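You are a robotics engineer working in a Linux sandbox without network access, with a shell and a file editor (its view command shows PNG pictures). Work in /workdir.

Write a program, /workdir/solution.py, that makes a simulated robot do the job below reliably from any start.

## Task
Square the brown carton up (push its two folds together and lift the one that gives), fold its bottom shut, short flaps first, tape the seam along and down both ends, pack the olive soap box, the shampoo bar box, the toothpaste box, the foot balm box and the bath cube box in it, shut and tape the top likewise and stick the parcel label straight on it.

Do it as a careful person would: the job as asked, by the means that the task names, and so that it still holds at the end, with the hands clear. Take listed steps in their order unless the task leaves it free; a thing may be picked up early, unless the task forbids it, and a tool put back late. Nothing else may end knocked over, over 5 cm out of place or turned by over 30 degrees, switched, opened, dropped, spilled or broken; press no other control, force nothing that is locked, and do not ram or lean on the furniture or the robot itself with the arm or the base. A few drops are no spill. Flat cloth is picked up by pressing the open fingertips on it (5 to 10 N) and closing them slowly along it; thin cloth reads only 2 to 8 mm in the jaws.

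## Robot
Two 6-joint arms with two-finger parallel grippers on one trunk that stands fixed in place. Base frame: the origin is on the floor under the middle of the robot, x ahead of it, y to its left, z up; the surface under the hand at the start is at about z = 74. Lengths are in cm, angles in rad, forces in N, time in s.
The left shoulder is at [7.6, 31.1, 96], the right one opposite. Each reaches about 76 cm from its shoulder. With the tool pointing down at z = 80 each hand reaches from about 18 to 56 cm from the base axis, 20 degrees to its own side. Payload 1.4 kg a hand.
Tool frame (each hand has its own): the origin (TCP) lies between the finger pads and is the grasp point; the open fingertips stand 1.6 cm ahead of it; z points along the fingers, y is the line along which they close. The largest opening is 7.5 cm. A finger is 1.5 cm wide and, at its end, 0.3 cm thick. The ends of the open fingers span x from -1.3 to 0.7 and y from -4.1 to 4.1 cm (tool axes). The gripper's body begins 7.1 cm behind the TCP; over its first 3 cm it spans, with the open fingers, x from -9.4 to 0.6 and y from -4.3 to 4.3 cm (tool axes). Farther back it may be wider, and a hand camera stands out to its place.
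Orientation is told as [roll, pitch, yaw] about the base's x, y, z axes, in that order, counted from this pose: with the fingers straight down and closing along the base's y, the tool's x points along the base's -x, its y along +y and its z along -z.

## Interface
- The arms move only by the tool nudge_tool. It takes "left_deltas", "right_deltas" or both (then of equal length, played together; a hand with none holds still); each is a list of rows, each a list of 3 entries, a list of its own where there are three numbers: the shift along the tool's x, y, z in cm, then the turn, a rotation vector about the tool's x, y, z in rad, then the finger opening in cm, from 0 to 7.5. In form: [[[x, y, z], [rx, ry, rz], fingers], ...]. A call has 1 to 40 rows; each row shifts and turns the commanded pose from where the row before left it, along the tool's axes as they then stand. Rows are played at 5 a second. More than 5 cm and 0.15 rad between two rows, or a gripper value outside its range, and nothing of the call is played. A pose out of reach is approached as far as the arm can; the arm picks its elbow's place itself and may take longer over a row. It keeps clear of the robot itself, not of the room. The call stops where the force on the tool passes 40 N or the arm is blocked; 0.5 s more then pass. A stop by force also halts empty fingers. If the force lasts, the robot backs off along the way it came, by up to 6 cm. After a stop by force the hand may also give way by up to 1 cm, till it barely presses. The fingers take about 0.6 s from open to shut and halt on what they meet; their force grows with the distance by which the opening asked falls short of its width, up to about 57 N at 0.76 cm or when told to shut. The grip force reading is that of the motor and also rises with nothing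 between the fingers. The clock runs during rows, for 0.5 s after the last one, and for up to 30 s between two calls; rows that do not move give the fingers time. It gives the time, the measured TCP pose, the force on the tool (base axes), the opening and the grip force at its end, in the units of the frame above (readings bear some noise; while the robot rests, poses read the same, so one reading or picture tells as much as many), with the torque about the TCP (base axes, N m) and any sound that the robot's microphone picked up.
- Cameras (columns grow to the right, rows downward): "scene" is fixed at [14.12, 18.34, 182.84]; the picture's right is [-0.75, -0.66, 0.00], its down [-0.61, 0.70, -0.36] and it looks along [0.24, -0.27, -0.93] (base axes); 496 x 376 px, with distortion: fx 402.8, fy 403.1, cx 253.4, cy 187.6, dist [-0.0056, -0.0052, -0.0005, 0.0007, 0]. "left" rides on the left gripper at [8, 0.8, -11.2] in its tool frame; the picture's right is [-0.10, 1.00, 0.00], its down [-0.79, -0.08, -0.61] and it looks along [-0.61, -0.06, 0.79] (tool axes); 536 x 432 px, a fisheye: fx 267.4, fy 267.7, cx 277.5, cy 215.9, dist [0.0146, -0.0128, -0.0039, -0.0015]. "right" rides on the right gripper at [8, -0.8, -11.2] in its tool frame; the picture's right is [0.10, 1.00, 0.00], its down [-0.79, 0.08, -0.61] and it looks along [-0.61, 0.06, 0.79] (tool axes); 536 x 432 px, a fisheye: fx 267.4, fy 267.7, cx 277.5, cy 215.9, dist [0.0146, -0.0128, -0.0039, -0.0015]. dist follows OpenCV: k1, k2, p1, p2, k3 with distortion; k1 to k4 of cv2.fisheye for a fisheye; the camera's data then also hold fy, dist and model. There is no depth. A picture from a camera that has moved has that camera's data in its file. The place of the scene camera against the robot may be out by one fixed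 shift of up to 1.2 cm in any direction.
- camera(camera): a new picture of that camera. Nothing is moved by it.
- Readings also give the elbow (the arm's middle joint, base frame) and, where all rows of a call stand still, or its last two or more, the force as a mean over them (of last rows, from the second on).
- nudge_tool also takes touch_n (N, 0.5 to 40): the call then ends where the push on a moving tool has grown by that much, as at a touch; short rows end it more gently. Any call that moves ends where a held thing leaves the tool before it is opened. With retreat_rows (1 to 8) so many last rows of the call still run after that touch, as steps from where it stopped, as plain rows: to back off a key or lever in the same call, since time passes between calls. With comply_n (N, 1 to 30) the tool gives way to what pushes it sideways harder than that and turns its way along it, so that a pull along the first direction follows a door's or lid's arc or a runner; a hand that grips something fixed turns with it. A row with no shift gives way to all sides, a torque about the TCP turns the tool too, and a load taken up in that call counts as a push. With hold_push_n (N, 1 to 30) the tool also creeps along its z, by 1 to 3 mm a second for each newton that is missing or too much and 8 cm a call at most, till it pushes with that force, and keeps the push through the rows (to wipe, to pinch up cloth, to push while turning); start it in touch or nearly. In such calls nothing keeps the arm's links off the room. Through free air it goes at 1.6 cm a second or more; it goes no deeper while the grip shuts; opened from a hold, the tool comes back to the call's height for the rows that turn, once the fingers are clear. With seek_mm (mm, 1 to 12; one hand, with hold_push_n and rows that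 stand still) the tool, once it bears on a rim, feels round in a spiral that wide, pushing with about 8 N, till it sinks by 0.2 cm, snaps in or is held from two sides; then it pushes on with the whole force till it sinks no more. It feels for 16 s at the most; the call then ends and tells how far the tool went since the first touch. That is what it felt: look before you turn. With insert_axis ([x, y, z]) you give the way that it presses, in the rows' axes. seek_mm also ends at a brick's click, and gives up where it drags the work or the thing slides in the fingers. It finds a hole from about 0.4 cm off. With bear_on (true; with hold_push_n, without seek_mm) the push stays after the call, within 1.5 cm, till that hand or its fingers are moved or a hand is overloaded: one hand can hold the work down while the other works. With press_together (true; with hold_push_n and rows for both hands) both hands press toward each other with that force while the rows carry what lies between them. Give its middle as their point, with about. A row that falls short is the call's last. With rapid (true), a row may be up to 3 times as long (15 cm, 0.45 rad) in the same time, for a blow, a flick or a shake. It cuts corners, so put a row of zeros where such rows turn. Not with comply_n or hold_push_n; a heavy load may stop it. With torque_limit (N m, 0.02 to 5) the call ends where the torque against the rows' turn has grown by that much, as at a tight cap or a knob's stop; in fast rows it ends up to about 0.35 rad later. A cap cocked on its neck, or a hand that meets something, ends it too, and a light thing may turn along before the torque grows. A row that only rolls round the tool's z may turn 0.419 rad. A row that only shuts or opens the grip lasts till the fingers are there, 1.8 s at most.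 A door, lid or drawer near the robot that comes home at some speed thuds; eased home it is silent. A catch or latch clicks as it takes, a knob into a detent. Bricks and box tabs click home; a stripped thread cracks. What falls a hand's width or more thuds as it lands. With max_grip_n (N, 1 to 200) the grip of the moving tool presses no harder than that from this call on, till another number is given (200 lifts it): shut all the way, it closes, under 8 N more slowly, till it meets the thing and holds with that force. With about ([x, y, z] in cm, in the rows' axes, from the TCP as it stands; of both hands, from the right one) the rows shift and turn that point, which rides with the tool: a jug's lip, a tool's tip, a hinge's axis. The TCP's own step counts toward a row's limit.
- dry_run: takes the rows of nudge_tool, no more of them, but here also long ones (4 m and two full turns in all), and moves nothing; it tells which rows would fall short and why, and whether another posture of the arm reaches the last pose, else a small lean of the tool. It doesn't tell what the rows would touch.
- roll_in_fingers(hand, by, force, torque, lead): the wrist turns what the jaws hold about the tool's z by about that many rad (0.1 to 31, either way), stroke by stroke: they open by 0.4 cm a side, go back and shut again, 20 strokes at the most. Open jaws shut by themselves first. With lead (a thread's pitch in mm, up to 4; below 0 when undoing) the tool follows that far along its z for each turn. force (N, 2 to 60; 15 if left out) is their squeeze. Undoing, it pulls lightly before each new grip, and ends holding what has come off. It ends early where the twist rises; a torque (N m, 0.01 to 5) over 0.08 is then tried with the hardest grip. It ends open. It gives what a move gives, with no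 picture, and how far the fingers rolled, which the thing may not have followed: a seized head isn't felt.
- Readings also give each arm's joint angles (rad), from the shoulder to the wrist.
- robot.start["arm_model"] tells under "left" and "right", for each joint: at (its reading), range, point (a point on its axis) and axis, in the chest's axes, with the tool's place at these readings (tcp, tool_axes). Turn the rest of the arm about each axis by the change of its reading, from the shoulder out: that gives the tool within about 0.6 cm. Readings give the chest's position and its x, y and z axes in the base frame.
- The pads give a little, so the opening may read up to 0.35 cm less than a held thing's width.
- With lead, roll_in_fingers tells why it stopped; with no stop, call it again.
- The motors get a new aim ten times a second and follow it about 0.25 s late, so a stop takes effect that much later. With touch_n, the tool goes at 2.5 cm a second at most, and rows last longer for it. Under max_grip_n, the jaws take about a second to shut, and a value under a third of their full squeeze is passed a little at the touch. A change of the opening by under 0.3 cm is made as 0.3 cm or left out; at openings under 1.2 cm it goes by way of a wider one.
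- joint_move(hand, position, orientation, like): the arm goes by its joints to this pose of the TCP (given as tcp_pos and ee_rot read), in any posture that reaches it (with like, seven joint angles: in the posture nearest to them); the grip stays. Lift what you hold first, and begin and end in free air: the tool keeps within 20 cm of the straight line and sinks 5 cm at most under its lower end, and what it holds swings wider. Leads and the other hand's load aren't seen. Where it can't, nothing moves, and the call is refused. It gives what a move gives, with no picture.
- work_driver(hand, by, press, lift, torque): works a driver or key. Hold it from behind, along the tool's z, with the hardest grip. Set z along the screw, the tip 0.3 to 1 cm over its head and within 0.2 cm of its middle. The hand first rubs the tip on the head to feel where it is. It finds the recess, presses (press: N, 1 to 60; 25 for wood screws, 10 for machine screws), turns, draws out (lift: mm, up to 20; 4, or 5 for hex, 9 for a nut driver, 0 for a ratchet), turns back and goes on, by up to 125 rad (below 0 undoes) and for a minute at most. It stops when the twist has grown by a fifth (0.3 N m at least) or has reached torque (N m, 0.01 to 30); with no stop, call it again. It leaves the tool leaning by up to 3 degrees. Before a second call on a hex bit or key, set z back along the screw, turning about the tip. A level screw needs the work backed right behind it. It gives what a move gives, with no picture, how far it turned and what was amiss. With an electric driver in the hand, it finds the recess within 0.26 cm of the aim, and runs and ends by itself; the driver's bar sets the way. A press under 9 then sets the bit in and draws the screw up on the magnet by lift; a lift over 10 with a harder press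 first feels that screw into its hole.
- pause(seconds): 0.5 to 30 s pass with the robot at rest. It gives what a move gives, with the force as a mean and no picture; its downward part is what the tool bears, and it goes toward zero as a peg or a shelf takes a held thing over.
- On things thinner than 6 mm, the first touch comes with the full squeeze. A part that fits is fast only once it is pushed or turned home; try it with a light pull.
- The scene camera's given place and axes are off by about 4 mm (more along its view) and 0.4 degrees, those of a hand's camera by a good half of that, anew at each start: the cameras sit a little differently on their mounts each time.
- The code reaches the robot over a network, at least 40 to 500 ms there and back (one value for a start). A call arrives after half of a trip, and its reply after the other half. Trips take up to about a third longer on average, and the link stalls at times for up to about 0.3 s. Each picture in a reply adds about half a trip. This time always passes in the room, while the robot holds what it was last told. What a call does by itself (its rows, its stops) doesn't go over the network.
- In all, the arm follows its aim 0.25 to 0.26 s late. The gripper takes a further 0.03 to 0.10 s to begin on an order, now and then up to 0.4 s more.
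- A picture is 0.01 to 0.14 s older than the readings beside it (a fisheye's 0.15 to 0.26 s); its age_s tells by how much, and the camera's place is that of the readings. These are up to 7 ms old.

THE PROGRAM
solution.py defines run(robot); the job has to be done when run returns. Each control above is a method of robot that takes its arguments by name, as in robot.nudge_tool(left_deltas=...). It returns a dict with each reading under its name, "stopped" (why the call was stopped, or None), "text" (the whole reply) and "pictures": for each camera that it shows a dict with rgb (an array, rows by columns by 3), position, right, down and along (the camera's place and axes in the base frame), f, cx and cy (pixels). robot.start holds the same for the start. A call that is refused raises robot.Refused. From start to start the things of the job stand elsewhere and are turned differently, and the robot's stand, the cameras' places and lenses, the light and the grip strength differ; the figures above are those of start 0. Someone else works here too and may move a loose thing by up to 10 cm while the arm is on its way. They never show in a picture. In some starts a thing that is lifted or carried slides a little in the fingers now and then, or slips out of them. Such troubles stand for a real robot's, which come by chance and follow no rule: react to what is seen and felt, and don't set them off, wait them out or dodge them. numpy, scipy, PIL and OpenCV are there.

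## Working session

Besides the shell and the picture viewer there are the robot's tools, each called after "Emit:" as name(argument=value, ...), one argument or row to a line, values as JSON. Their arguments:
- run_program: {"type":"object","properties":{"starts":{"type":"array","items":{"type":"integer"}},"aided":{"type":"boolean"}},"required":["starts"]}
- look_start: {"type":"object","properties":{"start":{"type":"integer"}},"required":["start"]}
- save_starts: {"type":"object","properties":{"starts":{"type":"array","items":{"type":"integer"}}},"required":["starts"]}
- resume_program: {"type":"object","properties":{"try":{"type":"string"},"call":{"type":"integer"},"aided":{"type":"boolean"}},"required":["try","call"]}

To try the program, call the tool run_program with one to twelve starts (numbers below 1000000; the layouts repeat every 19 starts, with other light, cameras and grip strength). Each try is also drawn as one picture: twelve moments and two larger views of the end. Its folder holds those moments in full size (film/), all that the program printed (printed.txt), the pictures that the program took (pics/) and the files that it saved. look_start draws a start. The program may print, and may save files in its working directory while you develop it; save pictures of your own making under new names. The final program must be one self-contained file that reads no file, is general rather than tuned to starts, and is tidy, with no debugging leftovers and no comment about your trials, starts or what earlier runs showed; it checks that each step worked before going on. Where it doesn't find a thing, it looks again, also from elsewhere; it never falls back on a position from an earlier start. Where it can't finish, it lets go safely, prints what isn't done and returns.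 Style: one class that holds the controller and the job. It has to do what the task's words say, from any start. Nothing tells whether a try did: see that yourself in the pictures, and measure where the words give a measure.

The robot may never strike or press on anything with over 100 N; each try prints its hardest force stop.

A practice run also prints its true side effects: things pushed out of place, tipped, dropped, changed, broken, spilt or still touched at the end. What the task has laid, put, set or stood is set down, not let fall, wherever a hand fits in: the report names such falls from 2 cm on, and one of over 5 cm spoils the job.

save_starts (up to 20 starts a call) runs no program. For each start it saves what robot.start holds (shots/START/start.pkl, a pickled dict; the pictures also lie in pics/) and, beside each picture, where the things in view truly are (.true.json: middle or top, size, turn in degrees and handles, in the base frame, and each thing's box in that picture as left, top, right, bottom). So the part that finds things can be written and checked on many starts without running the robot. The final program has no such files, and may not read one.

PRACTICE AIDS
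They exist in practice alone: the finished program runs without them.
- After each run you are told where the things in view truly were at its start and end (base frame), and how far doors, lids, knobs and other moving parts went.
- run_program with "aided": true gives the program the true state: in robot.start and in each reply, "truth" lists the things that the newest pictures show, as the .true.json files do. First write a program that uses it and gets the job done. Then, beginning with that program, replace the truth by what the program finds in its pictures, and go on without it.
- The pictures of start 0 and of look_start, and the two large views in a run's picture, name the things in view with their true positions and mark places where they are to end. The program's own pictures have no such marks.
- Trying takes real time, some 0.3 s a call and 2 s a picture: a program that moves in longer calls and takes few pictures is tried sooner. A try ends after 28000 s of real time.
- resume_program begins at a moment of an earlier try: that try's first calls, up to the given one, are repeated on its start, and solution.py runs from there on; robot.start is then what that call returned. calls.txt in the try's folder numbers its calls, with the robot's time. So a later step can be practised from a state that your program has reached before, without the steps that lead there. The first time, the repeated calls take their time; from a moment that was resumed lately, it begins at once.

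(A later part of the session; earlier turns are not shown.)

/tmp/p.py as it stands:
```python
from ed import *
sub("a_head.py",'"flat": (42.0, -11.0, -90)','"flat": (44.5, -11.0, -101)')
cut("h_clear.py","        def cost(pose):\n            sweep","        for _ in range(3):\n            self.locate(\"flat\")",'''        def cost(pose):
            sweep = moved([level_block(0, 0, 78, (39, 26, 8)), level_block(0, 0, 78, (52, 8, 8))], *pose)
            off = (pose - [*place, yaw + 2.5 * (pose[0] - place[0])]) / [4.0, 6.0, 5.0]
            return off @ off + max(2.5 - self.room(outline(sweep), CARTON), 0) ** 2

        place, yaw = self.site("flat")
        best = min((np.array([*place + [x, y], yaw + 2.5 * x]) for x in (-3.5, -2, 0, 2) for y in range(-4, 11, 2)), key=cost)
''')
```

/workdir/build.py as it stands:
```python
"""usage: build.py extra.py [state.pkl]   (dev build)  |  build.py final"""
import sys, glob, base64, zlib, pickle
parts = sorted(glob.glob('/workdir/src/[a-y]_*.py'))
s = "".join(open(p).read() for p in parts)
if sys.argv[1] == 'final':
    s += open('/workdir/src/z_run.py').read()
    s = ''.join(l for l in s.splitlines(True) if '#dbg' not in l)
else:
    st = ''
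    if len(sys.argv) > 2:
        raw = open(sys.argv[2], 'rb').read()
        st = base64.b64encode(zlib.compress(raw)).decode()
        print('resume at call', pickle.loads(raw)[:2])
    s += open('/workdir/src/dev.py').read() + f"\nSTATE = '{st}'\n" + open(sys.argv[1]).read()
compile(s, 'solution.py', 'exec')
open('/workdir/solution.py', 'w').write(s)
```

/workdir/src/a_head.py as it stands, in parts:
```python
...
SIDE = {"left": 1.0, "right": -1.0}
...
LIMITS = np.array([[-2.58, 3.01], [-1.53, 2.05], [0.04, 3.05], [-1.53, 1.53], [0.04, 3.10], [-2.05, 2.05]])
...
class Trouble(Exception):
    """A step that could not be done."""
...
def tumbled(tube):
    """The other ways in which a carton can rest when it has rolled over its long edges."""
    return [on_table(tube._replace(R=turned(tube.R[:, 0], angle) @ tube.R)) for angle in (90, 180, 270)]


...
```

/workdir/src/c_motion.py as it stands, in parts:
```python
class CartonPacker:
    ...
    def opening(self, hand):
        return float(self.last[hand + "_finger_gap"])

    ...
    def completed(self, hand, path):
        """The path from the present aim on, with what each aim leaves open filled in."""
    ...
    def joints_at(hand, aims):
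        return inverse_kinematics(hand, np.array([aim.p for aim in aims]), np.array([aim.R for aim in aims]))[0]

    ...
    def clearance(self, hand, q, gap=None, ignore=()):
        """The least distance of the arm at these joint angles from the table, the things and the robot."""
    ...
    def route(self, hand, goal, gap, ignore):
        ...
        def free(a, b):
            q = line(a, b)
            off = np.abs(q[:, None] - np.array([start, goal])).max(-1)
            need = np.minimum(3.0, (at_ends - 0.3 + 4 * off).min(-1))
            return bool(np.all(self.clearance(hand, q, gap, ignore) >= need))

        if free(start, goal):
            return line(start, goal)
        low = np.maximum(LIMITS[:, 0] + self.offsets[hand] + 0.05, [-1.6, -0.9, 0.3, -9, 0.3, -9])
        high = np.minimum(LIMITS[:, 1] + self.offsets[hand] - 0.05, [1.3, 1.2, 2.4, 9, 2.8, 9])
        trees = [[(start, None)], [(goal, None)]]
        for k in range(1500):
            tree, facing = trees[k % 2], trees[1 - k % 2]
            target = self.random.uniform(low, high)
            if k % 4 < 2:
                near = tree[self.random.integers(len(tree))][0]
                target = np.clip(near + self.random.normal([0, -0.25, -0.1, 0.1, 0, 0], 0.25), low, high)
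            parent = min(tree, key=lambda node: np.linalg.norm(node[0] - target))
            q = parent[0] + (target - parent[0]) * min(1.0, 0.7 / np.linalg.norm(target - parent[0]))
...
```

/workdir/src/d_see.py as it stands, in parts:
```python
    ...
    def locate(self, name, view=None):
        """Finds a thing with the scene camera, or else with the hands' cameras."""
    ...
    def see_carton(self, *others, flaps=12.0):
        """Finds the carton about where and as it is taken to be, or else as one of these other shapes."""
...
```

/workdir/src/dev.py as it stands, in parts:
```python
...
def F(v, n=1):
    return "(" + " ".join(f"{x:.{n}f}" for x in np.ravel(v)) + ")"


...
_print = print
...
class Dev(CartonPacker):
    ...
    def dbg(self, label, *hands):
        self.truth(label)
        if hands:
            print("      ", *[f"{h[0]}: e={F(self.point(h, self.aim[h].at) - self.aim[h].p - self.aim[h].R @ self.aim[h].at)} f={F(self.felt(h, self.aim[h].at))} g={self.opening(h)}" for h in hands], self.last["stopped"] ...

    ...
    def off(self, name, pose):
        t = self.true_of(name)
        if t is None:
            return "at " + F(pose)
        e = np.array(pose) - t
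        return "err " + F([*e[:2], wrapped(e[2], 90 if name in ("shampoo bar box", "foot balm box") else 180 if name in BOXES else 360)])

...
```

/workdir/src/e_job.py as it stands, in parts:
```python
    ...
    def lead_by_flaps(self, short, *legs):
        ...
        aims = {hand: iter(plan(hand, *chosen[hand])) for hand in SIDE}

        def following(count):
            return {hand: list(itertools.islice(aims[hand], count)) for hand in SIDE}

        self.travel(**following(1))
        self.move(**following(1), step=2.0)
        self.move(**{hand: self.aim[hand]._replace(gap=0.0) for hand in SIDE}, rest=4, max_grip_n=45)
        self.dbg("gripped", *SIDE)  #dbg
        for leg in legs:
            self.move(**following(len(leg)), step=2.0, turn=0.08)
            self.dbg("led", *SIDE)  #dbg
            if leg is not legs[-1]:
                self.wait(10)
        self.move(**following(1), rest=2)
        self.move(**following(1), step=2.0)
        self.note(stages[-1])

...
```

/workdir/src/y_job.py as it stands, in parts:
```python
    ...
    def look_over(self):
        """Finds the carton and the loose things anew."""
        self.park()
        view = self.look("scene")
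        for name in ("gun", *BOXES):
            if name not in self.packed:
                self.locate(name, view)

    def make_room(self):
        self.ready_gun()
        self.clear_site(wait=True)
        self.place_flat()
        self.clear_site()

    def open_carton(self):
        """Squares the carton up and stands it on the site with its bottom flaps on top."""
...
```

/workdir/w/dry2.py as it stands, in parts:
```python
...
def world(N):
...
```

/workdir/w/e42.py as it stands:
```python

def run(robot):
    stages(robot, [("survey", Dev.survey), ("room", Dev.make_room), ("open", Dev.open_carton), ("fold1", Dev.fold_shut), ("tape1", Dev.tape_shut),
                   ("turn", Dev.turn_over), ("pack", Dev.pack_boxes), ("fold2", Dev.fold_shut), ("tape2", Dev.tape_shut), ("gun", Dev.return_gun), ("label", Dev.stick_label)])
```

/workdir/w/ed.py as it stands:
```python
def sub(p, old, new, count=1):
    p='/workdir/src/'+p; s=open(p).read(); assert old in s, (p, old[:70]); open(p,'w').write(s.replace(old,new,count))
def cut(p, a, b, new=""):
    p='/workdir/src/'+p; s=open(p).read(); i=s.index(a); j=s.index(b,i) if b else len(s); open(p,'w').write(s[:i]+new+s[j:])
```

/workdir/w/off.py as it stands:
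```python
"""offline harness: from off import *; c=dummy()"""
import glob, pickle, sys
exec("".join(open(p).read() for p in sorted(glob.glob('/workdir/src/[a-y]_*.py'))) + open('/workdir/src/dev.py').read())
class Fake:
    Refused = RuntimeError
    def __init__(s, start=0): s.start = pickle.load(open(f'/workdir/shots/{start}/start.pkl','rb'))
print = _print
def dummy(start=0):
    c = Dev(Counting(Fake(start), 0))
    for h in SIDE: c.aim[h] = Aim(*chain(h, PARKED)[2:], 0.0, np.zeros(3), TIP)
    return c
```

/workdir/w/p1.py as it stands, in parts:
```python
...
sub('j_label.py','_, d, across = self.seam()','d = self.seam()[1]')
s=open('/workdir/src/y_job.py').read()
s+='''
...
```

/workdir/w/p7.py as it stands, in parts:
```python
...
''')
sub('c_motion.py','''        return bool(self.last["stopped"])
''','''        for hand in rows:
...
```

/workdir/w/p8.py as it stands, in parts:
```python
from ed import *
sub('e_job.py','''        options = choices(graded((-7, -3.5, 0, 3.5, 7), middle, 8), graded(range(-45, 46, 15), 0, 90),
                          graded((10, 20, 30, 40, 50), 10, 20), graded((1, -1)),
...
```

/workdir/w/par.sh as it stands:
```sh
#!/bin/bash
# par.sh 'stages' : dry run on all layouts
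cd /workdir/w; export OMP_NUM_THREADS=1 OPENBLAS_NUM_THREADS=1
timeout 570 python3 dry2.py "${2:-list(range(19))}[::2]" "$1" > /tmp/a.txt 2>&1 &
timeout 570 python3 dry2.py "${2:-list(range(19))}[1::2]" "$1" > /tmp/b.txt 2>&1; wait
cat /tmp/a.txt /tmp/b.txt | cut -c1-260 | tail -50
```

```bash
cd /workdir/w; PYTHONPATH=. python3 /tmp/p.py; cd ..; python3 build.py w/e42.py; cd w; ./par.sh "make_room();open_carton()" "[1,3,7,8,12,14,18,17]"; cd ..; cat src/b_sight.py
```

```text
1 ok l:sham l:toot l:oliv l:foot flat(44 -7) t=183 calls=70 cpu=9
   (no truth for gun )
7 TROUBLE open_carton() the left arm finds no free way | route < travel < stand_up < open_carton gun(37 -47 10)(37 -47 20) l:oliv l:toot l:foot flat(41 -9) t=124 calls=54 cpu=16
12 TROUBLE open_carton() the left arm finds no free way | route < travel < stand_up < open_carton gun(36 -44 12)(36 -44 22) l:oliv l:bath l:foot flat(42 -7) t=131 calls=54 cpu=16
   (no truth for gun )
18 TROUBLE open_carton() the left arm finds no free way | route < travel < stand_up < open_carton [r -1.3 feeder in move] gun(33 -47 10)(33 -53 10) [r 0.1 feeder in move] l:toot [l 0.0 robot in move] l:oliv [l 0.3 robot in move] l:bath l:sham l:foot flat(41 -1
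3 ok l:bath l:toot flat(42 -11) t=151 calls=54 cpu=8
   (no truth for gun )
8 ok gun(37 -47 10)(37 -47 15) l:sham l:oliv l:foot flat(42 -11) t=191 calls=73 cpu=6
   (no truth for gun )
14 ok l:sham l:bath l:oliv r:foot [r -1.8 foot balm box in move] l:foot flat(41 -13) [l 0.2 robot in move] [l 0.2 robot in move] t=214 calls=80 cpu=11
17 ok gun(48 -48 0)(45 -48 25) l:sham draglbath l:bath l:foot flat(44 -11) t=204 calls=77 cpu=6

# ---- pictures ----
# A picture: its tint (log of red and of blue over green) and its light (log), both against the table's grey;
# the camera's place, axes (columns: right, down, along) and lens; the balls that cover the robot's arms.
View = namedtuple("View", "tint light position R lens balls")
TINTS = {"card": (0.21, -0.32), "tape": (0.42, -0.60), "handle": (-0.30, 0.32), "olive soap box": (-0.38, -0.41),
         "shampoo bar box": (-0.44, -0.04), "foot balm box": (0.52, -0.70), "bath cube box": (0.26, 0.47)}
SHEET = Block(np.array([8.6, 0.0, 86.1]), turned([0, 1, 0], 35.6), np.array([0.1, 21.0, 14.85]))  # the leaflet


def developed(picture, balls):
    logs = np.log(cv2.GaussianBlur(np.asarray(picture["rgb"], np.float32), (0, 0), 0.6) + 6)
    tint, light = logs[..., [0, 2]] - logs[..., [1]], logs.mean(-1)
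    pale = (light > 3.9) & (np.abs(tint - [0.05, -0.07]).max(-1) < 0.16)
    counts, reds, blues = np.histogram2d(*tint[pale].T, bins=60, range=[[-0.3, 0.3]] * 2)
    red, blue = np.unravel_index(ndimage.gaussian_filter(counts, 1.5).argmax(), counts.shape)
    tint -= np.array([reds[red], blues[blue]], np.float32) + 0.005
    grey = pale & (np.abs(tint).max(-1) < 0.04)
    u, _, v = np.linalg.svd(np.column_stack([picture[axis] for axis in ("right", "down", "along")]))
    lens = (np.array([picture["f"], picture.get("fy", picture["f"])]), np.array([picture["cx"], picture["cy"]]),
            np.array(picture.get("dist", np.zeros(5)), float), picture.get("model") == "fisheye")
    return View(tint, light - (np.median(light[grey]) if grey.any() else 4.8), np.array(picture["position"], float),
                u @ v, lens, balls)


def through_lens(lens, local):
    """The pixels of points that are given in the camera's axes."""
    focal, centre, k, fisheye = lens
    if fisheye:
        r = np.hypot(local[..., 0], local[..., 1]) + 1e-9
        angle = np.minimum(np.arctan2(r, local[..., 2]), 1.35)
        return local[..., :2] * (angle * np.polyval([*k[3::-1], 1], angle ** 2) / r)[..., None] * focal + centre
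    x, y = (np.clip(local[..., axis] / np.maximum(local[..., 2], 1e-3), -1.5, 1.5) for axis in (0, 1))
    rr = x * x + y * y
    stretch = 1 + rr * (k[0] + rr * (k[1] + rr * k[4])) + 2 * k[2] * y + 2 * k[3] * x
    return np.stack([x * stretch + k[3] * rr, y * stretch + k[2] * rr], -1) * focal + centre


def project(view, points):
    return through_lens(view.lens, (points - view.position) @ view.R)


def sight_lines(view, pixels):
    focal, centre, _, fisheye = view.lens
    flat = (pixels - centre) / focal
    for _ in range(4):
        r = np.linalg.norm(flat, axis=-1, keepdims=True) + 1e-9
        local = np.concatenate([flat * np.sin(r) / r, np.cos(r)] if fisheye else [flat, 1 + 0 * r], -1)
        flat = flat + (pixels - through_lens(view.lens, local)) / focal
    return unit(local) @ view.R.T


def at_height(view, pixels, z):
    lines = sight_lines(view, np.asarray(pixels, float))
    return view.position + lines * (z - view.position[2]) / np.minimum(lines[..., 2:], -0.05)


def sampled(image, pixels, outside=0.0):
    return ndimage.map_coordinates(image, np.moveaxis(pixels[..., ::-1], -1, 0), order=1, cval=outside)


def likeness(view, colour):
    """How much each pixel has of a colour, from 0 to 1."""
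    if colour == "white":
        return np.clip((view.light - 0.05) / 0.3, 0, 1) * (np.abs(view.tint).max(-1) < 0.22)
    if colour == "pale":
        steps = np.uint8(np.clip(60 * view.light + 180, 0, 255))
        around = (cv2.medianBlur(steps, 161 if view.lens[3] else 45) - 180.0) / 60
        return np.clip((view.light - around - 0.06) / 0.28, 0, 1) * (np.abs(view.tint).max(-1) < 0.16)
    if colour == "print":
        paper = np.float32(likeness(view, "white"))
        sheet = cv2.morphologyEx(paper, cv2.MORPH_CLOSE, cv2.getStructuringElement(cv2.MORPH_ELLIPSE, (21, 21)))
        return sheet * np.clip(cv2.GaussianBlur(sheet - paper, (0, 0), 12) / 0.08 - 0.6, 0, 1)
    if colour == "dark":
        return np.clip((-0.3 - view.light) / 0.5, 0, 1)
    tint = np.array(TINTS[colour], np.float32)
    share = view.tint @ tint / (tint @ tint)
    astray = np.abs(view.tint @ [-tint[1], tint[0]]) / (tint @ tint) / np.maximum(share, 0.5)
    return np.clip(1.25 * share - 0.15, 0, 1) * np.clip(2.2 - 4 * astray, 0, 1)


def first_hits(blocks, eye, lines):
    """For each sight line: how far it goes, the block that it meets (-1: none), and the normal of that face."""
    centres, axes, halves = (np.array(part) for part in zip(*blocks))
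    origins = np.einsum("mi,mij->mj", eye - centres, axes)
    ways = np.einsum("ni,mij->nmj", lines, axes) + 1e-12
    spans = np.abs(halves / ways)
    entries = -origins / ways - spans
    far = entries.max(-1)
    far[(far > (entries + 2 * spans).min(-1)) | (far < 0)] = 1e4
    rows, met = np.arange(len(lines)), far.argmin(1)
    return far[rows, met], np.where(far[rows, met] < 1e4, met, -1), axes[met, :, entries[rows, met].argmax(-1)]


def in_sight(view, points, screens=()):
    """Which points lie in the picture and are hidden neither by the arms nor by these blocks."""
    pixels, off = project(view, points), points - view.position
    far, size = np.linalg.norm(off, axis=1), np.array(view.light.shape[::-1])
    seen = (pixels > 3).all(1) & (pixels < size - 4).all(1) & (off @ view.R[:, 2] > 0.45 * far)
    centres, radii = view.balls[:, :3] - view.position, view.balls[:, 3]
    ahead = unit(off) @ centres.T
    seen &= ~((ahead > 0) & (ahead < far[:, None]) & (dot(centres, centres) - ahead ** 2 < radii ** 2)).any(1)
    return seen & (first_hits(screens, view.position, unit(off))[0] > far - 0.3) if len(screens) else seen


def visible_edges(view, blocks, colours, screens):
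    """Points on the edges that show: their blocks, their places in them, the way across each edge in the picture,
    and whether that way leads out of the block's colour."""
    owners, places, ways = [], [], []
    for owner, block in enumerate(blocks):
        step = 5 * np.linalg.norm(block.centre - view.position) / view.lens[0][0]
        for axis in np.flatnonzero(block.half > 0.3 * step):
            count = int(min(2 * block.half[axis] / step + 2, 24))
            grid = np.meshgrid(*(np.linspace(-1, 1, 2 * count + 1)[1::2] if k == axis else (-1, 1) for k in range(3)))
            places.append(np.stack(grid, -1).reshape(-1, 3))
            owners += [owner] * 4 * count
            ways += [block.R[:, axis]] * 4 * count
    owners, places = np.array(owners), np.vstack(places)
    points = placed(blocks, owners, places)
    pixels, far = project(view, points), np.linalg.norm(points - view.position, axis=1)
    along = project(view, points + 0.1 * np.array(ways)) - pixels
    across = unit(along[:, ::-1] * [1, -1] + 1e-9)
    (far_a, a, face_a), (far_b, b, face_b) = (
        first_hits(blocks, view.position, sight_lines(view, pixels + side * 0.3 * across)) for side in (1, -1))
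    kinds = np.array([*colours, ""])
    rim = (kinds[a] == kinds[owners]) != (kinds[b] == kinds[owners])
    fold = (a >= 0) & (b >= 0) & ((np.abs(dot(face_a, face_b)) < 0.9) | (np.abs(far_a - far_b) > 1.5))
    keep = (rim | fold) & (np.minimum(far_a, far_b) > far - 0.6) & in_sight(view, points, screens)
    return owners[keep], places[keep], (across * np.where(kinds[a] == kinds[owners], -1, 1)[:, None])[keep], rim[keep]


def placed(blocks, owners, places):
    centres, axes, halves = (np.array(part)[owners] for part in zip(*blocks))
    return centres + np.einsum("nij,nj->ni", axes, places * halves)


Fit = namedtuple("Fit", "values covariance support count")


def fit_edges(model, colours, mean, spread, screens=(), folds=0.5, rounds=5):
    """The values at which a model's edges lie on those of a picture. `model` gives the view and blocks of these
    colours for any values, which are known beforehand by their mean and spread."""
    values = mean = np.asarray(mean, float)
    prior, shades = np.diag(np.square(spread)), {colour: likeness(model(mean)[0], colour) for colour in set(colours)}
    steps, known = 0.02 * np.sqrt(np.diag(prior)), np.linalg.inv(prior)
    for level in np.geomspace(1.0, 0.06, rounds):
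        view, blocks = model(values)
        owners, places, across, rim = visible_edges(view, blocks, colours, screens)
        if len(owners) < 8:
            return Fit(mean, prior, 0.0, 0)
        points = placed(blocks, owners, places)
        pixels, far = project(view, points), np.median(np.linalg.norm(points - view.position, axis=1))
        shifts = [model(values + step) for step in np.diag(steps)]
        levers = np.column_stack([dot(project(v, placed(b, owners, places)) - pixels, across) for v, b in shifts]) / steps
        widths = np.clip(level * np.sqrt(dot(levers @ prior, levers)), 1.0, 25.0)
        offsets = np.arange(-int(2.5 * widths.max()) - 3, int(2.5 * widths.max()) + 3.1, 0.5)
        line = pixels[:, None] + offsets[:, None] * across[:, None]
        strength = np.abs(ndimage.gaussian_filter1d(sampled(view.light, line), 1.5, order=1))
        strength = folds * strength / (strength + 0.04) * (strength / ndimage.maximum_filter1d(strength + 1e-6, 7)) ** 2
        for colour, shade in shades.items():
            mine = rim & (np.array(colours)[owners] == colour)
            fall = np.maximum(-ndimage.gaussian_filter1d(sampled(shade, line[mine]), 2.0, order=1), 0)
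            strength[mine] = np.minimum(fall / 0.11, 1.3) ** 2 + 0.4 * strength[mine]
        change = np.zeros(len(mean))
        for narrowing in np.geomspace(1.0, 0.4, 8):
            width = np.maximum(widths * narrowing, 0.9)[:, None]
            mass = strength ** 2 * np.exp(-0.5 * ((offsets - (levers @ change)[:, None]) / width) ** 2)
            total = mass.sum(1) + 1e-9
            weights = total / (total + 0.8) / (1.5 * (width[:, 0] ** 2 + 0.2))
            covariance = np.linalg.inv(levers.T * weights @ levers + known)
            change = covariance @ (levers.T @ (weights * (mass @ offsets) / total) + known @ (mean - values))
        values = values + change
        near = np.abs(offsets - (levers @ change)[:, None]) < max(1.1, 0.17 * view.lens[0][0] / far)
        support, count = np.minimum((strength * near).max(1), 0.7)[rim].sum() / 0.7 / max(rim.sum(), 1), int(rim.sum())
    return Fit(values, covariance, support, count)


def level_block(x, y, z, size, yaw=0.0):
    return Block(np.array([x, y, z], float), turned(UP, yaw), np.array(size, float) / 2)


def moved(blocks, x, y, yaw):
    R = turned(UP, yaw)
    return [Block(R @ block.centre + [x, y, 0], R @ block.R, block.half) for block in blocks]


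def looks_of(name):
    """A thing's parts by colour, from the lowest up, as it lies at the origin."""
    if name in BOXES:
        return [(name if name in TINTS else "pale", [level_block(0, 0, TABLE + BOXES[name][2] / 2, BOXES[name])])]
    if name == "gun":
        roll, hub = ([level_block(3.7, 1.05, z, (wide, 0.27 * wide, high), yaw) for yaw in range(0, 180, 30)]
                     for wide, z, high in ((10.4, 76.9, 4.9), (6.9, 79.4, 0.1)))
        handle = [level_block(-8.9, -1.66, 76.9, size) for size in ((12.8, 2.2, 2.5), (12.8, 1.4, 3.3))]
        return [("handle", handle), ("tape", roll), ("handle", hub)]
    if name == "feeder":
        return [("dark", [level_block(2.6, 0, 77.7, (11.8, 12, 7.4))]), ("white", [level_block(0, 0, 81.5, LABEL)])]
    if name == "leaflet":
        return [("print", [SHEET])]
    return [("card", [level_block(0, 0, 74.5, (39, 26, 1.0))])]


def bulk_of(name):
    """The room that a thing takes up, as it lies at the origin."""
    if name == "leaflet":
        return [Block(np.array([8.6, 0.0, 86.1]), turned([0, 1, 0], 35.6), np.array([1.8, 22.5, 17.0]))]
    nose = [level_block(11.5, -3.6, 76.9, (7.6, 4.0, 5.8), -20)] if name == "gun" else []
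    return [block for _, blocks in looks_of(name) for block in blocks][:8] + nose


def onto(view, points, z):
    """Where the sight lines to these points meet a level plane."""
    return view.position + (points - view.position) * (z - view.position[2]) / (points[..., 2:] - view.position[2])


def from_above(view, image, z, middle, reach, screens):
    """A picture laid onto a level plane, three pixels a centimetre, and where the table is in sight through it."""
    across = np.arange(-reach, reach, 1 / 3)
    points = np.stack(np.broadcast_arrays(middle[0] + across, middle[1] + across[:, None], z), -1)
    seen = in_sight(view, onto(view, points[1::3, 1::3].reshape(-1, 3), TABLE), screens).reshape(len(points[1::3]), -1)
    seen = cv2.resize(seen.astype(np.float32), points.shape[:2], interpolation=cv2.INTER_NEAREST)
    return cv2.remap(image.astype(np.float32), project(view, points).astype(np.float32), None, cv2.INTER_LINEAR), seen


def search(view, parts, middle, reach, yaws, screens, askew=180):
    """Where within reach of a place a thing's parts best match a picture: how well, and the thing's x, y and yaw.
    It faces the robot to within `askew` degrees."""
    z = parts[-1][1][0].centre[2]

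    def shadows(blocks, yaw):
        return [onto(view, corners([block]), z)[:, :2] - middle for block in moved(blocks, *middle, yaw)]

    radius = int(max(np.abs(shadows(blocks, yaw)).max() for _, blocks in parts for yaw in yaws)) + 3
    across = np.arange(-reach - radius, reach + radius, 1 / 3)
    bearings = np.degrees(np.arctan2(middle[1] + across[:, None], middle[0] + across))
    nearness = np.hypot(across[:, None], across) / reach
    layers = [from_above(view, likeness(view, colour), z, middle, reach + radius, screens) for colour, _ in parts]
    found = []
    for yaw in yaws:
        score, masks = 0, np.zeros((len(parts), 6 * radius + 1, 6 * radius + 1), np.uint8)
        for mask, (_, blocks) in zip(masks, parts):
            for shadow in shadows(blocks, yaw):
                cv2.fillConvexPoly(mask, cv2.convexHull(np.int32(24 * (shadow + radius))), 1, shift=3)
        for k, (shade, seen) in enumerate(layers):
            ring = cv2.dilate(masks[k], cv2.getStructuringElement(cv2.MORPH_ELLIPSE, (11, 11)))
            alike = masks[[j > k or colour == parts[k][0] for j, (colour, _) in enumerate(parts)]]
            for sign, kernel in ((1, masks[k] & ~masks[k + 1:].any(0)), (-1, ring & ~alike.any(0))):
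                total, weight = (cv2.filter2D(layer, -1, np.float32(kernel / max(kernel.sum(), 1)), borderType=cv2.BORDER_CONSTANT)
                                 for layer in (shade * seen, seen))
                score = score + sign * (total + 0.02 * (1 - sign)) / (weight + 0.04) * np.clip(2.5 * weight, 0, 1)
        score *= (np.abs(wrapped(bearings - yaw)) <= askew) * (nearness <= 1) * (1 - 0.1 * nearness ** 2)
        row, column = np.unravel_index(score.argmax(), score.shape)
        found.append((float(score.max()) / len(parts), middle[0] + across[column], middle[1] + across[row], yaw))
    return max(found)


def table_outline(view, known):
    """The corners of what shows of the table, or is known to lie on it."""
    grey = (np.abs(cv2.GaussianBlur(view.tint, (0, 0), 1.5)).max(-1) < 0.035) & (np.abs(view.light + 0.13) < 0.35)
    shade, seen = from_above(view, grey, TABLE, (45, -10), 70, ())
    regions = ndimage.label(ndimage.binary_opening(shade * seen > 0.5, iterations=5))[0]
    largest = regions == 1 + np.bincount(regions.ravel())[1:].argmax()
    return cv2.convexHull(np.float32([*np.argwhere(largest)[:, ::-1] / 3 + [45 - 70, -10 - 70], *known]))


def shadow_of(view, blocks):
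    """The pixels of the scene camera that these blocks cover."""
    mask = np.zeros(view.light.shape, np.uint8)
    for outline_ in project(view, corners(blocks)).reshape(-1, 8, 2):
        cv2.fillConvexPoly(mask, cv2.convexHull(np.int32(8 * outline_)), 1, shift=3)
    return mask


def card_evidence(view, others):
    """For each pixel of the scene camera: 1 where it shows the carton, -1 where it does not, 0 where there is no telling."""
    hidden = cv2.dilate(shadow_of(view, others), np.ones((5, 5), np.uint8))
    for pixel, ball in zip(project(view, view.balls[:, :3]), view.balls):
        size = view.lens[0][0] * ball[3] / max((ball[:3] - view.position) @ view.R[:, 2], 10)
        cv2.circle(hidden, tuple(np.int32(pixel).tolist()), int(size), 1, -1)
    coloured = np.clip(np.linalg.norm(view.tint, axis=-1) / 0.1 - 2.2, 0, 1)
    return np.float32(2 * np.maximum(likeness(view, "card"), 0.75 * coloured) - 1) * (1 - hidden)


def match_carton(view, evidence, tube, reach):
    """Shifts a carton by up to `reach` to where it covers most of the evidence. Gives that sum, and the carton."""
    mask = shadow_of(view, panels(tube))
    x, y, wide, high = cv2.boundingRect(mask)
    if not wide:
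        return -np.inf, tube
    slack = int(reach * view.lens[0][0] / np.linalg.norm(tube.centre - view.position))
    window = np.pad(evidence, slack)[y:y + high + 2 * slack, x:x + wide + 2 * slack]
    _, best, _, shift = cv2.minMaxLoc(cv2.matchTemplate(window, np.float32(mask[y:y + high, x:x + wide]), cv2.TM_CCORR))
    return best, tube._replace(centre=at_height(view, project(view, tube.centre) + shift - slack, tube.centre[2]))
```

```bash
cd /workdir/w; cat > s23.py <<'EOF'
from dry2 import *
import off
for N in eval(sys.argv[1]):
    c=world(N); c.make_room()
    off.print=_print
    ot=c.travel
    def tr(**k):
        try: return ot(**k)
        except Trouble:
            for h in SIDE:
                if h in k:
                    a=c.completed(h,k[h])[-1]; q=c.joints_at(h,[a])[0]
                    _print(h,F(a.p),F(a.R[:,2],2),F(a.R[:,0],2),F(q,2),{n:round(float(c.clearance(h,q,a.gap,[m for m in (*c.blocks,"arm","table") if m!=n])),1) for n in (*c.blocks,"arm","table")})
            raise
    c.travel=tr
    try: c.open_carton()
    except Trouble as e: _print(e)
    off.print=lambda *a:None
EOF
python3 s23.py "[12,7]" 2>&1 | cut -c1-400
```

```text
Traceback (most recent call last):
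  File "/workdir/w/s23.py", line 5, in <module>
    off.print=_print
              ^^^^^^
NameError: name '_print' is not defined. Did you mean: 'print'?
```

```bash
cd /workdir/w; sed -i 's/^import off/import off; _print=off._print/' s23.py; python3 s23.py "[12,7]" 2>&1 | cut -c1-400
```

```text
   span (39.0 36.8)
   choose stand the carton up [(-1.88, 'left', ((7, -60, 30, 1), 28.0, (41.0, -4.0))), (-3.54, 'right', ((3.5, 30, 40, -1), 14.0, (38.0, -7.0)))]
left (32.4 4.9 87.1) (0.18 -0.95 -0.25) (0.86 0.27 -0.43) (0.49 0.34 2.86 -1.24 0.71 -1.41) {'robot': 3.0, 'feeder': 6.1, 'carton': 0.8, 'walls': 6.1, 'short flaps': 2.0, 'long flaps': 2.3, 'shampoo bar box': 6.1, 'toothpaste box': 6.1, 'leaflet': 6.1, 'gun': 6.1, 'olive soap box': 6.1, 'bath cube box': 6.1, 'foot balm box': 6.1, 'arm': 6.1, 'table': 6.1}
the left arm finds no free way
   (no truth for gun )
   span (39.0 36.8)
   choose stand the carton up [(-1.76, 'left', ((7, -60, 30, 1), 31.75, (41.0, -4.0))), (-3.36, 'right', ((7, 30, 40, -1), 15.875, (38.0, -7.0)))]
left (31.7 3.6 87.1) (0.11 -0.96 -0.25) (0.87 0.22 -0.43) (0.52 0.35 2.83 -1.19 0.68 -1.43) {'robot': 3.4, 'feeder': 6.2, 'carton': 0.8, 'walls': 6.2, 'short flaps': 2.0, 'long flaps': 2.3, 'shampoo bar box': 6.2, 'bath cube box': 6.2, 'leaflet': 6.2, 'gun': 6.2, 'olive soap box': 6.2, 'toothpaste box': 6.2, 'foot balm box': 6.2, 'arm': 6.2, 'table': 6.2}
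the left arm finds no free way
```

```bash
cd /workdir/w; cat > /tmp/p.py <<'EOF'
from ed import *
sub("c_motion.py",'''        low = np.maximum(LIMITS[:, 0] + self.offsets[hand] + 0.05, [-1.6, -0.9, 0.3, -9, 0.3, -9])
        high = np.minimum(LIMITS[:, 1] + self.offsets[hand] - 0.05, [1.3, 1.2, 2.4, 9, 2.8, 9])
''','''        usual = np.array([[-1.6, -0.9, 0.3, -9, 0.3, -9], [1.3, 1.2, 2.4, 9, 2.8, 9], start, goal])
        low = np.maximum(LIMITS[:, 0] + self.offsets[hand] + 0.05, usual.min(0))
        high = np.minimum(LIMITS[:, 1] + self.offsets[hand] - 0.05, usual.max(0) + 0.15)
''')
EOF
PYTHONPATH=. python3 /tmp/p.py;  python3 s23.py "[12,7,18]" 2>&1 | cut -c1-300
```

```text
   span (39.0 36.8)
   choose stand the carton up [(-1.88, 'left', ((7, -60, 30, 1), 28.0, (41.0, -4.0))), (-3.54, 'right', ((3.5, 30, 40, -1), 14.0, (38.0, -7.0)))]
       l: e=(0.0 0.0 0.0) f=(-0.0 0.0 0.0) g=5.2 
       l: e=(0.0 -0.0 0.0) f=(-0.0 0.0 0.0) g=5.2 
       l: e=(0.0 -0.0 0.0) f=(-0.0 0.0 0.0) g=5.2 
   pair take the carton by its flaps -1.0 {'left': (1, -30, 0, 0), 'right': (-1, 30, 0, 0)} ['(0.30 5.54)', '(0.26 5.37)']
       l: e=(0.0 0.0 -0.0) f=(0.0 -0.0 -0.0) g=5.2 r: e=(0.0 0.0 0.0) f=(-0.0 0.0 0.0) g=0.0 
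       l: e=(0.0 -0.0 0.0) f=(0.0 -0.0 -0.0) g=5.2 r: e=(0.0 0.0 0.0) f=(0.0 0.0 -0.0) g=0.0 
       l: e=(0.0 -0.0 -0.0) f=(0.0 -0.0 0.0) g=5.2 r: e=(-0.0 -0.0 -0.0) f=(0.0 0.0 -0.0) g=0.0 
   (no truth for gun )
   span (39.0 36.8)
   choose stand the carton up [(-1.76, 'left', ((7, -60, 30, 1), 31.75, (41.0, -4.0))), (-3.36, 'right', ((7, 30, 40, -1), 15.875, (38.0, -7.0)))]
       l: e=(0.0 -0.0 0.0) f=(0.0 -0.0 -0.0) g=5.2 
       l: e=(0.0 -0.0 0.0) f=(0.0 0.0 -0.0) g=5.2 
       l: e=(0.0 -0.0 0.0) f=(0.0 0.0 -0.0) g=5.2 
   pair take the carton by its flaps -1.0 {'left': (1, -30, 0, 0), 'right': (-1, 30, 0, 0)} ['(0.30 5.54)', '(0.26 5.37)']
       l: e=(0.0 0.0 0.0) f=(-0.0 0.0 -0.0) g=5.2 r: e=(0.0 0.0 0.0) f=(-0.0 -0.0 0.0) g=0.0 
       l: e=(0.0 -0.0 0.0) f=(-0.0 -0.0 -0.0) g=5.2 r: e=(0.0 -0.0 0.0) f=(-0.0 -0.0 0.0) g=0.0 
       l: e=(0.0 0.0 -0.0) f=(-0.0 -0.0 -0.0) g=5.2 r: e=(-0.0 -0.0 -0.0) f=(0.0 -0.0 0.0) g=0.0 
   (no truth for gun )
   span (39.0 36.8)
   choose stand the carton up [(-1.96, 'left', ((7, -60, 30, 1), 31.75, (41.0, -4.0))), (-3.36, 'right', ((7, 30, 40, -1), 15.875, (38.0, -7.0)))]
       l: e=(0.0 0.0 0.0) f=(0.0 -0.0 -0.0) g=5.0 
       l: e=(0.0 -0.0 0.0) f=(0.0 -0.0 -0.0) g=5.0 
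       l: e=(0.0 -0.0 0.0) f=(0.0 -0.0 -0.0) g=5.0 
   pair take the carton by its flaps -1.0 {'left': (1, -30, 0, 0), 'right': (-1, 30, 0, 0)} ['(0.30 5.54)', '(0.26 5.37)']
       l: e=(0.0 0.0 0.0) f=(0.0 -0.0 -0.0) g=5.0 r: e=(0.0 0.0 0.0) f=(-0.0 0.0 0.0) g=0.0 
       l: e=(0.0 -0.0 0.0) f=(0.0 -0.0 -0.0) g=5.0 r: e=(0.0 -0.0 0.0) f=(-0.0 -0.0 0.0) g=0.0 
       l: e=(0.0 0.0 -0.0) f=(0.0 -0.0 -0.0) g=5.0 r: e=(-0.0 -0.0 -0.0) f=(0.0 0.0 -0.0) g=0.0 
```

```bash
cd /workdir/w; cat > /tmp/p.py <<'EOF'
from ed import *
sub("e_job.py",'''        self.dbg("gripped", *SIDE)  #dbg
        for leg in legs:''','''        self.dbg("gripped", *SIDE)  #dbg
        if min(self.opening(hand) for hand in SIDE) < 0.12:
            raise Trouble("the carton's flaps are not in the fingers")
        for leg in legs:''')
sub("y_job.py",'''                self.locate(name, view)

    def make_room''','''                self.locate(name, view)
        if self.carton.shear < 10:
            self.locate("flat", view)
        else:
            self.see_carton(*tumbled(self.carton), flaps=25)

    def make_room''')
EOF
PYTHONPATH=. python3 /tmp/p.py; cd ..; python3 build.py w/e42.py; grep -n "g=0\.[0-9]" runs/068_start17/log.txt runs/059_start17/log.txt runs/060_start17/log.txt 2>/dev/null | head; grep -rn "gripped" -A1 runs/059_start17/printed.txt runs/057_start17/printed.txt | head -12
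```

```text
runs/057_start17/printed.txt:2:  T22 gripped wall=14 bbf=-10 ftf=3 ([42.5, -3.7, 77.6], -89.0, 16) 
runs/057_start17/printed.txt-3-       l: e=(-0.0 -0.0 0.2) f=(0.7 -0.5 -0.7) g=0.29 
--
runs/057_start17/printed.txt:11:  T30 gripped wall=34 bbf=1 lbf=1 ltf=-1 rbf=-3 ([38.1, 1.7, 87.2], -76.0, 90) 
runs/057_start17/printed.txt-12-       l: e=(0.1 0.1 -0.2) f=(-0.3 0.2 0.8) g=0.26 r: e=(-0.1 -0.1 -0.0) f=(0.1 0.1 0.0) g=0.26 
--
runs/057_start17/printed.txt:26:  T45 gripped wall=88 bbf=2 btf=1 fbf=-4 lbf=99 rbf=101 ([32.7, -4.8, 87.1], -88.0, 90) 
runs/057_start17/printed.txt-27-       l: e=(-0.0 0.0 -0.2) f=(0.1 0.1 0.3) g=0.28 r: e=(0.7 -0.2 1.4) f=(-0.5 -0.4 -5.1) g=0.0 
```

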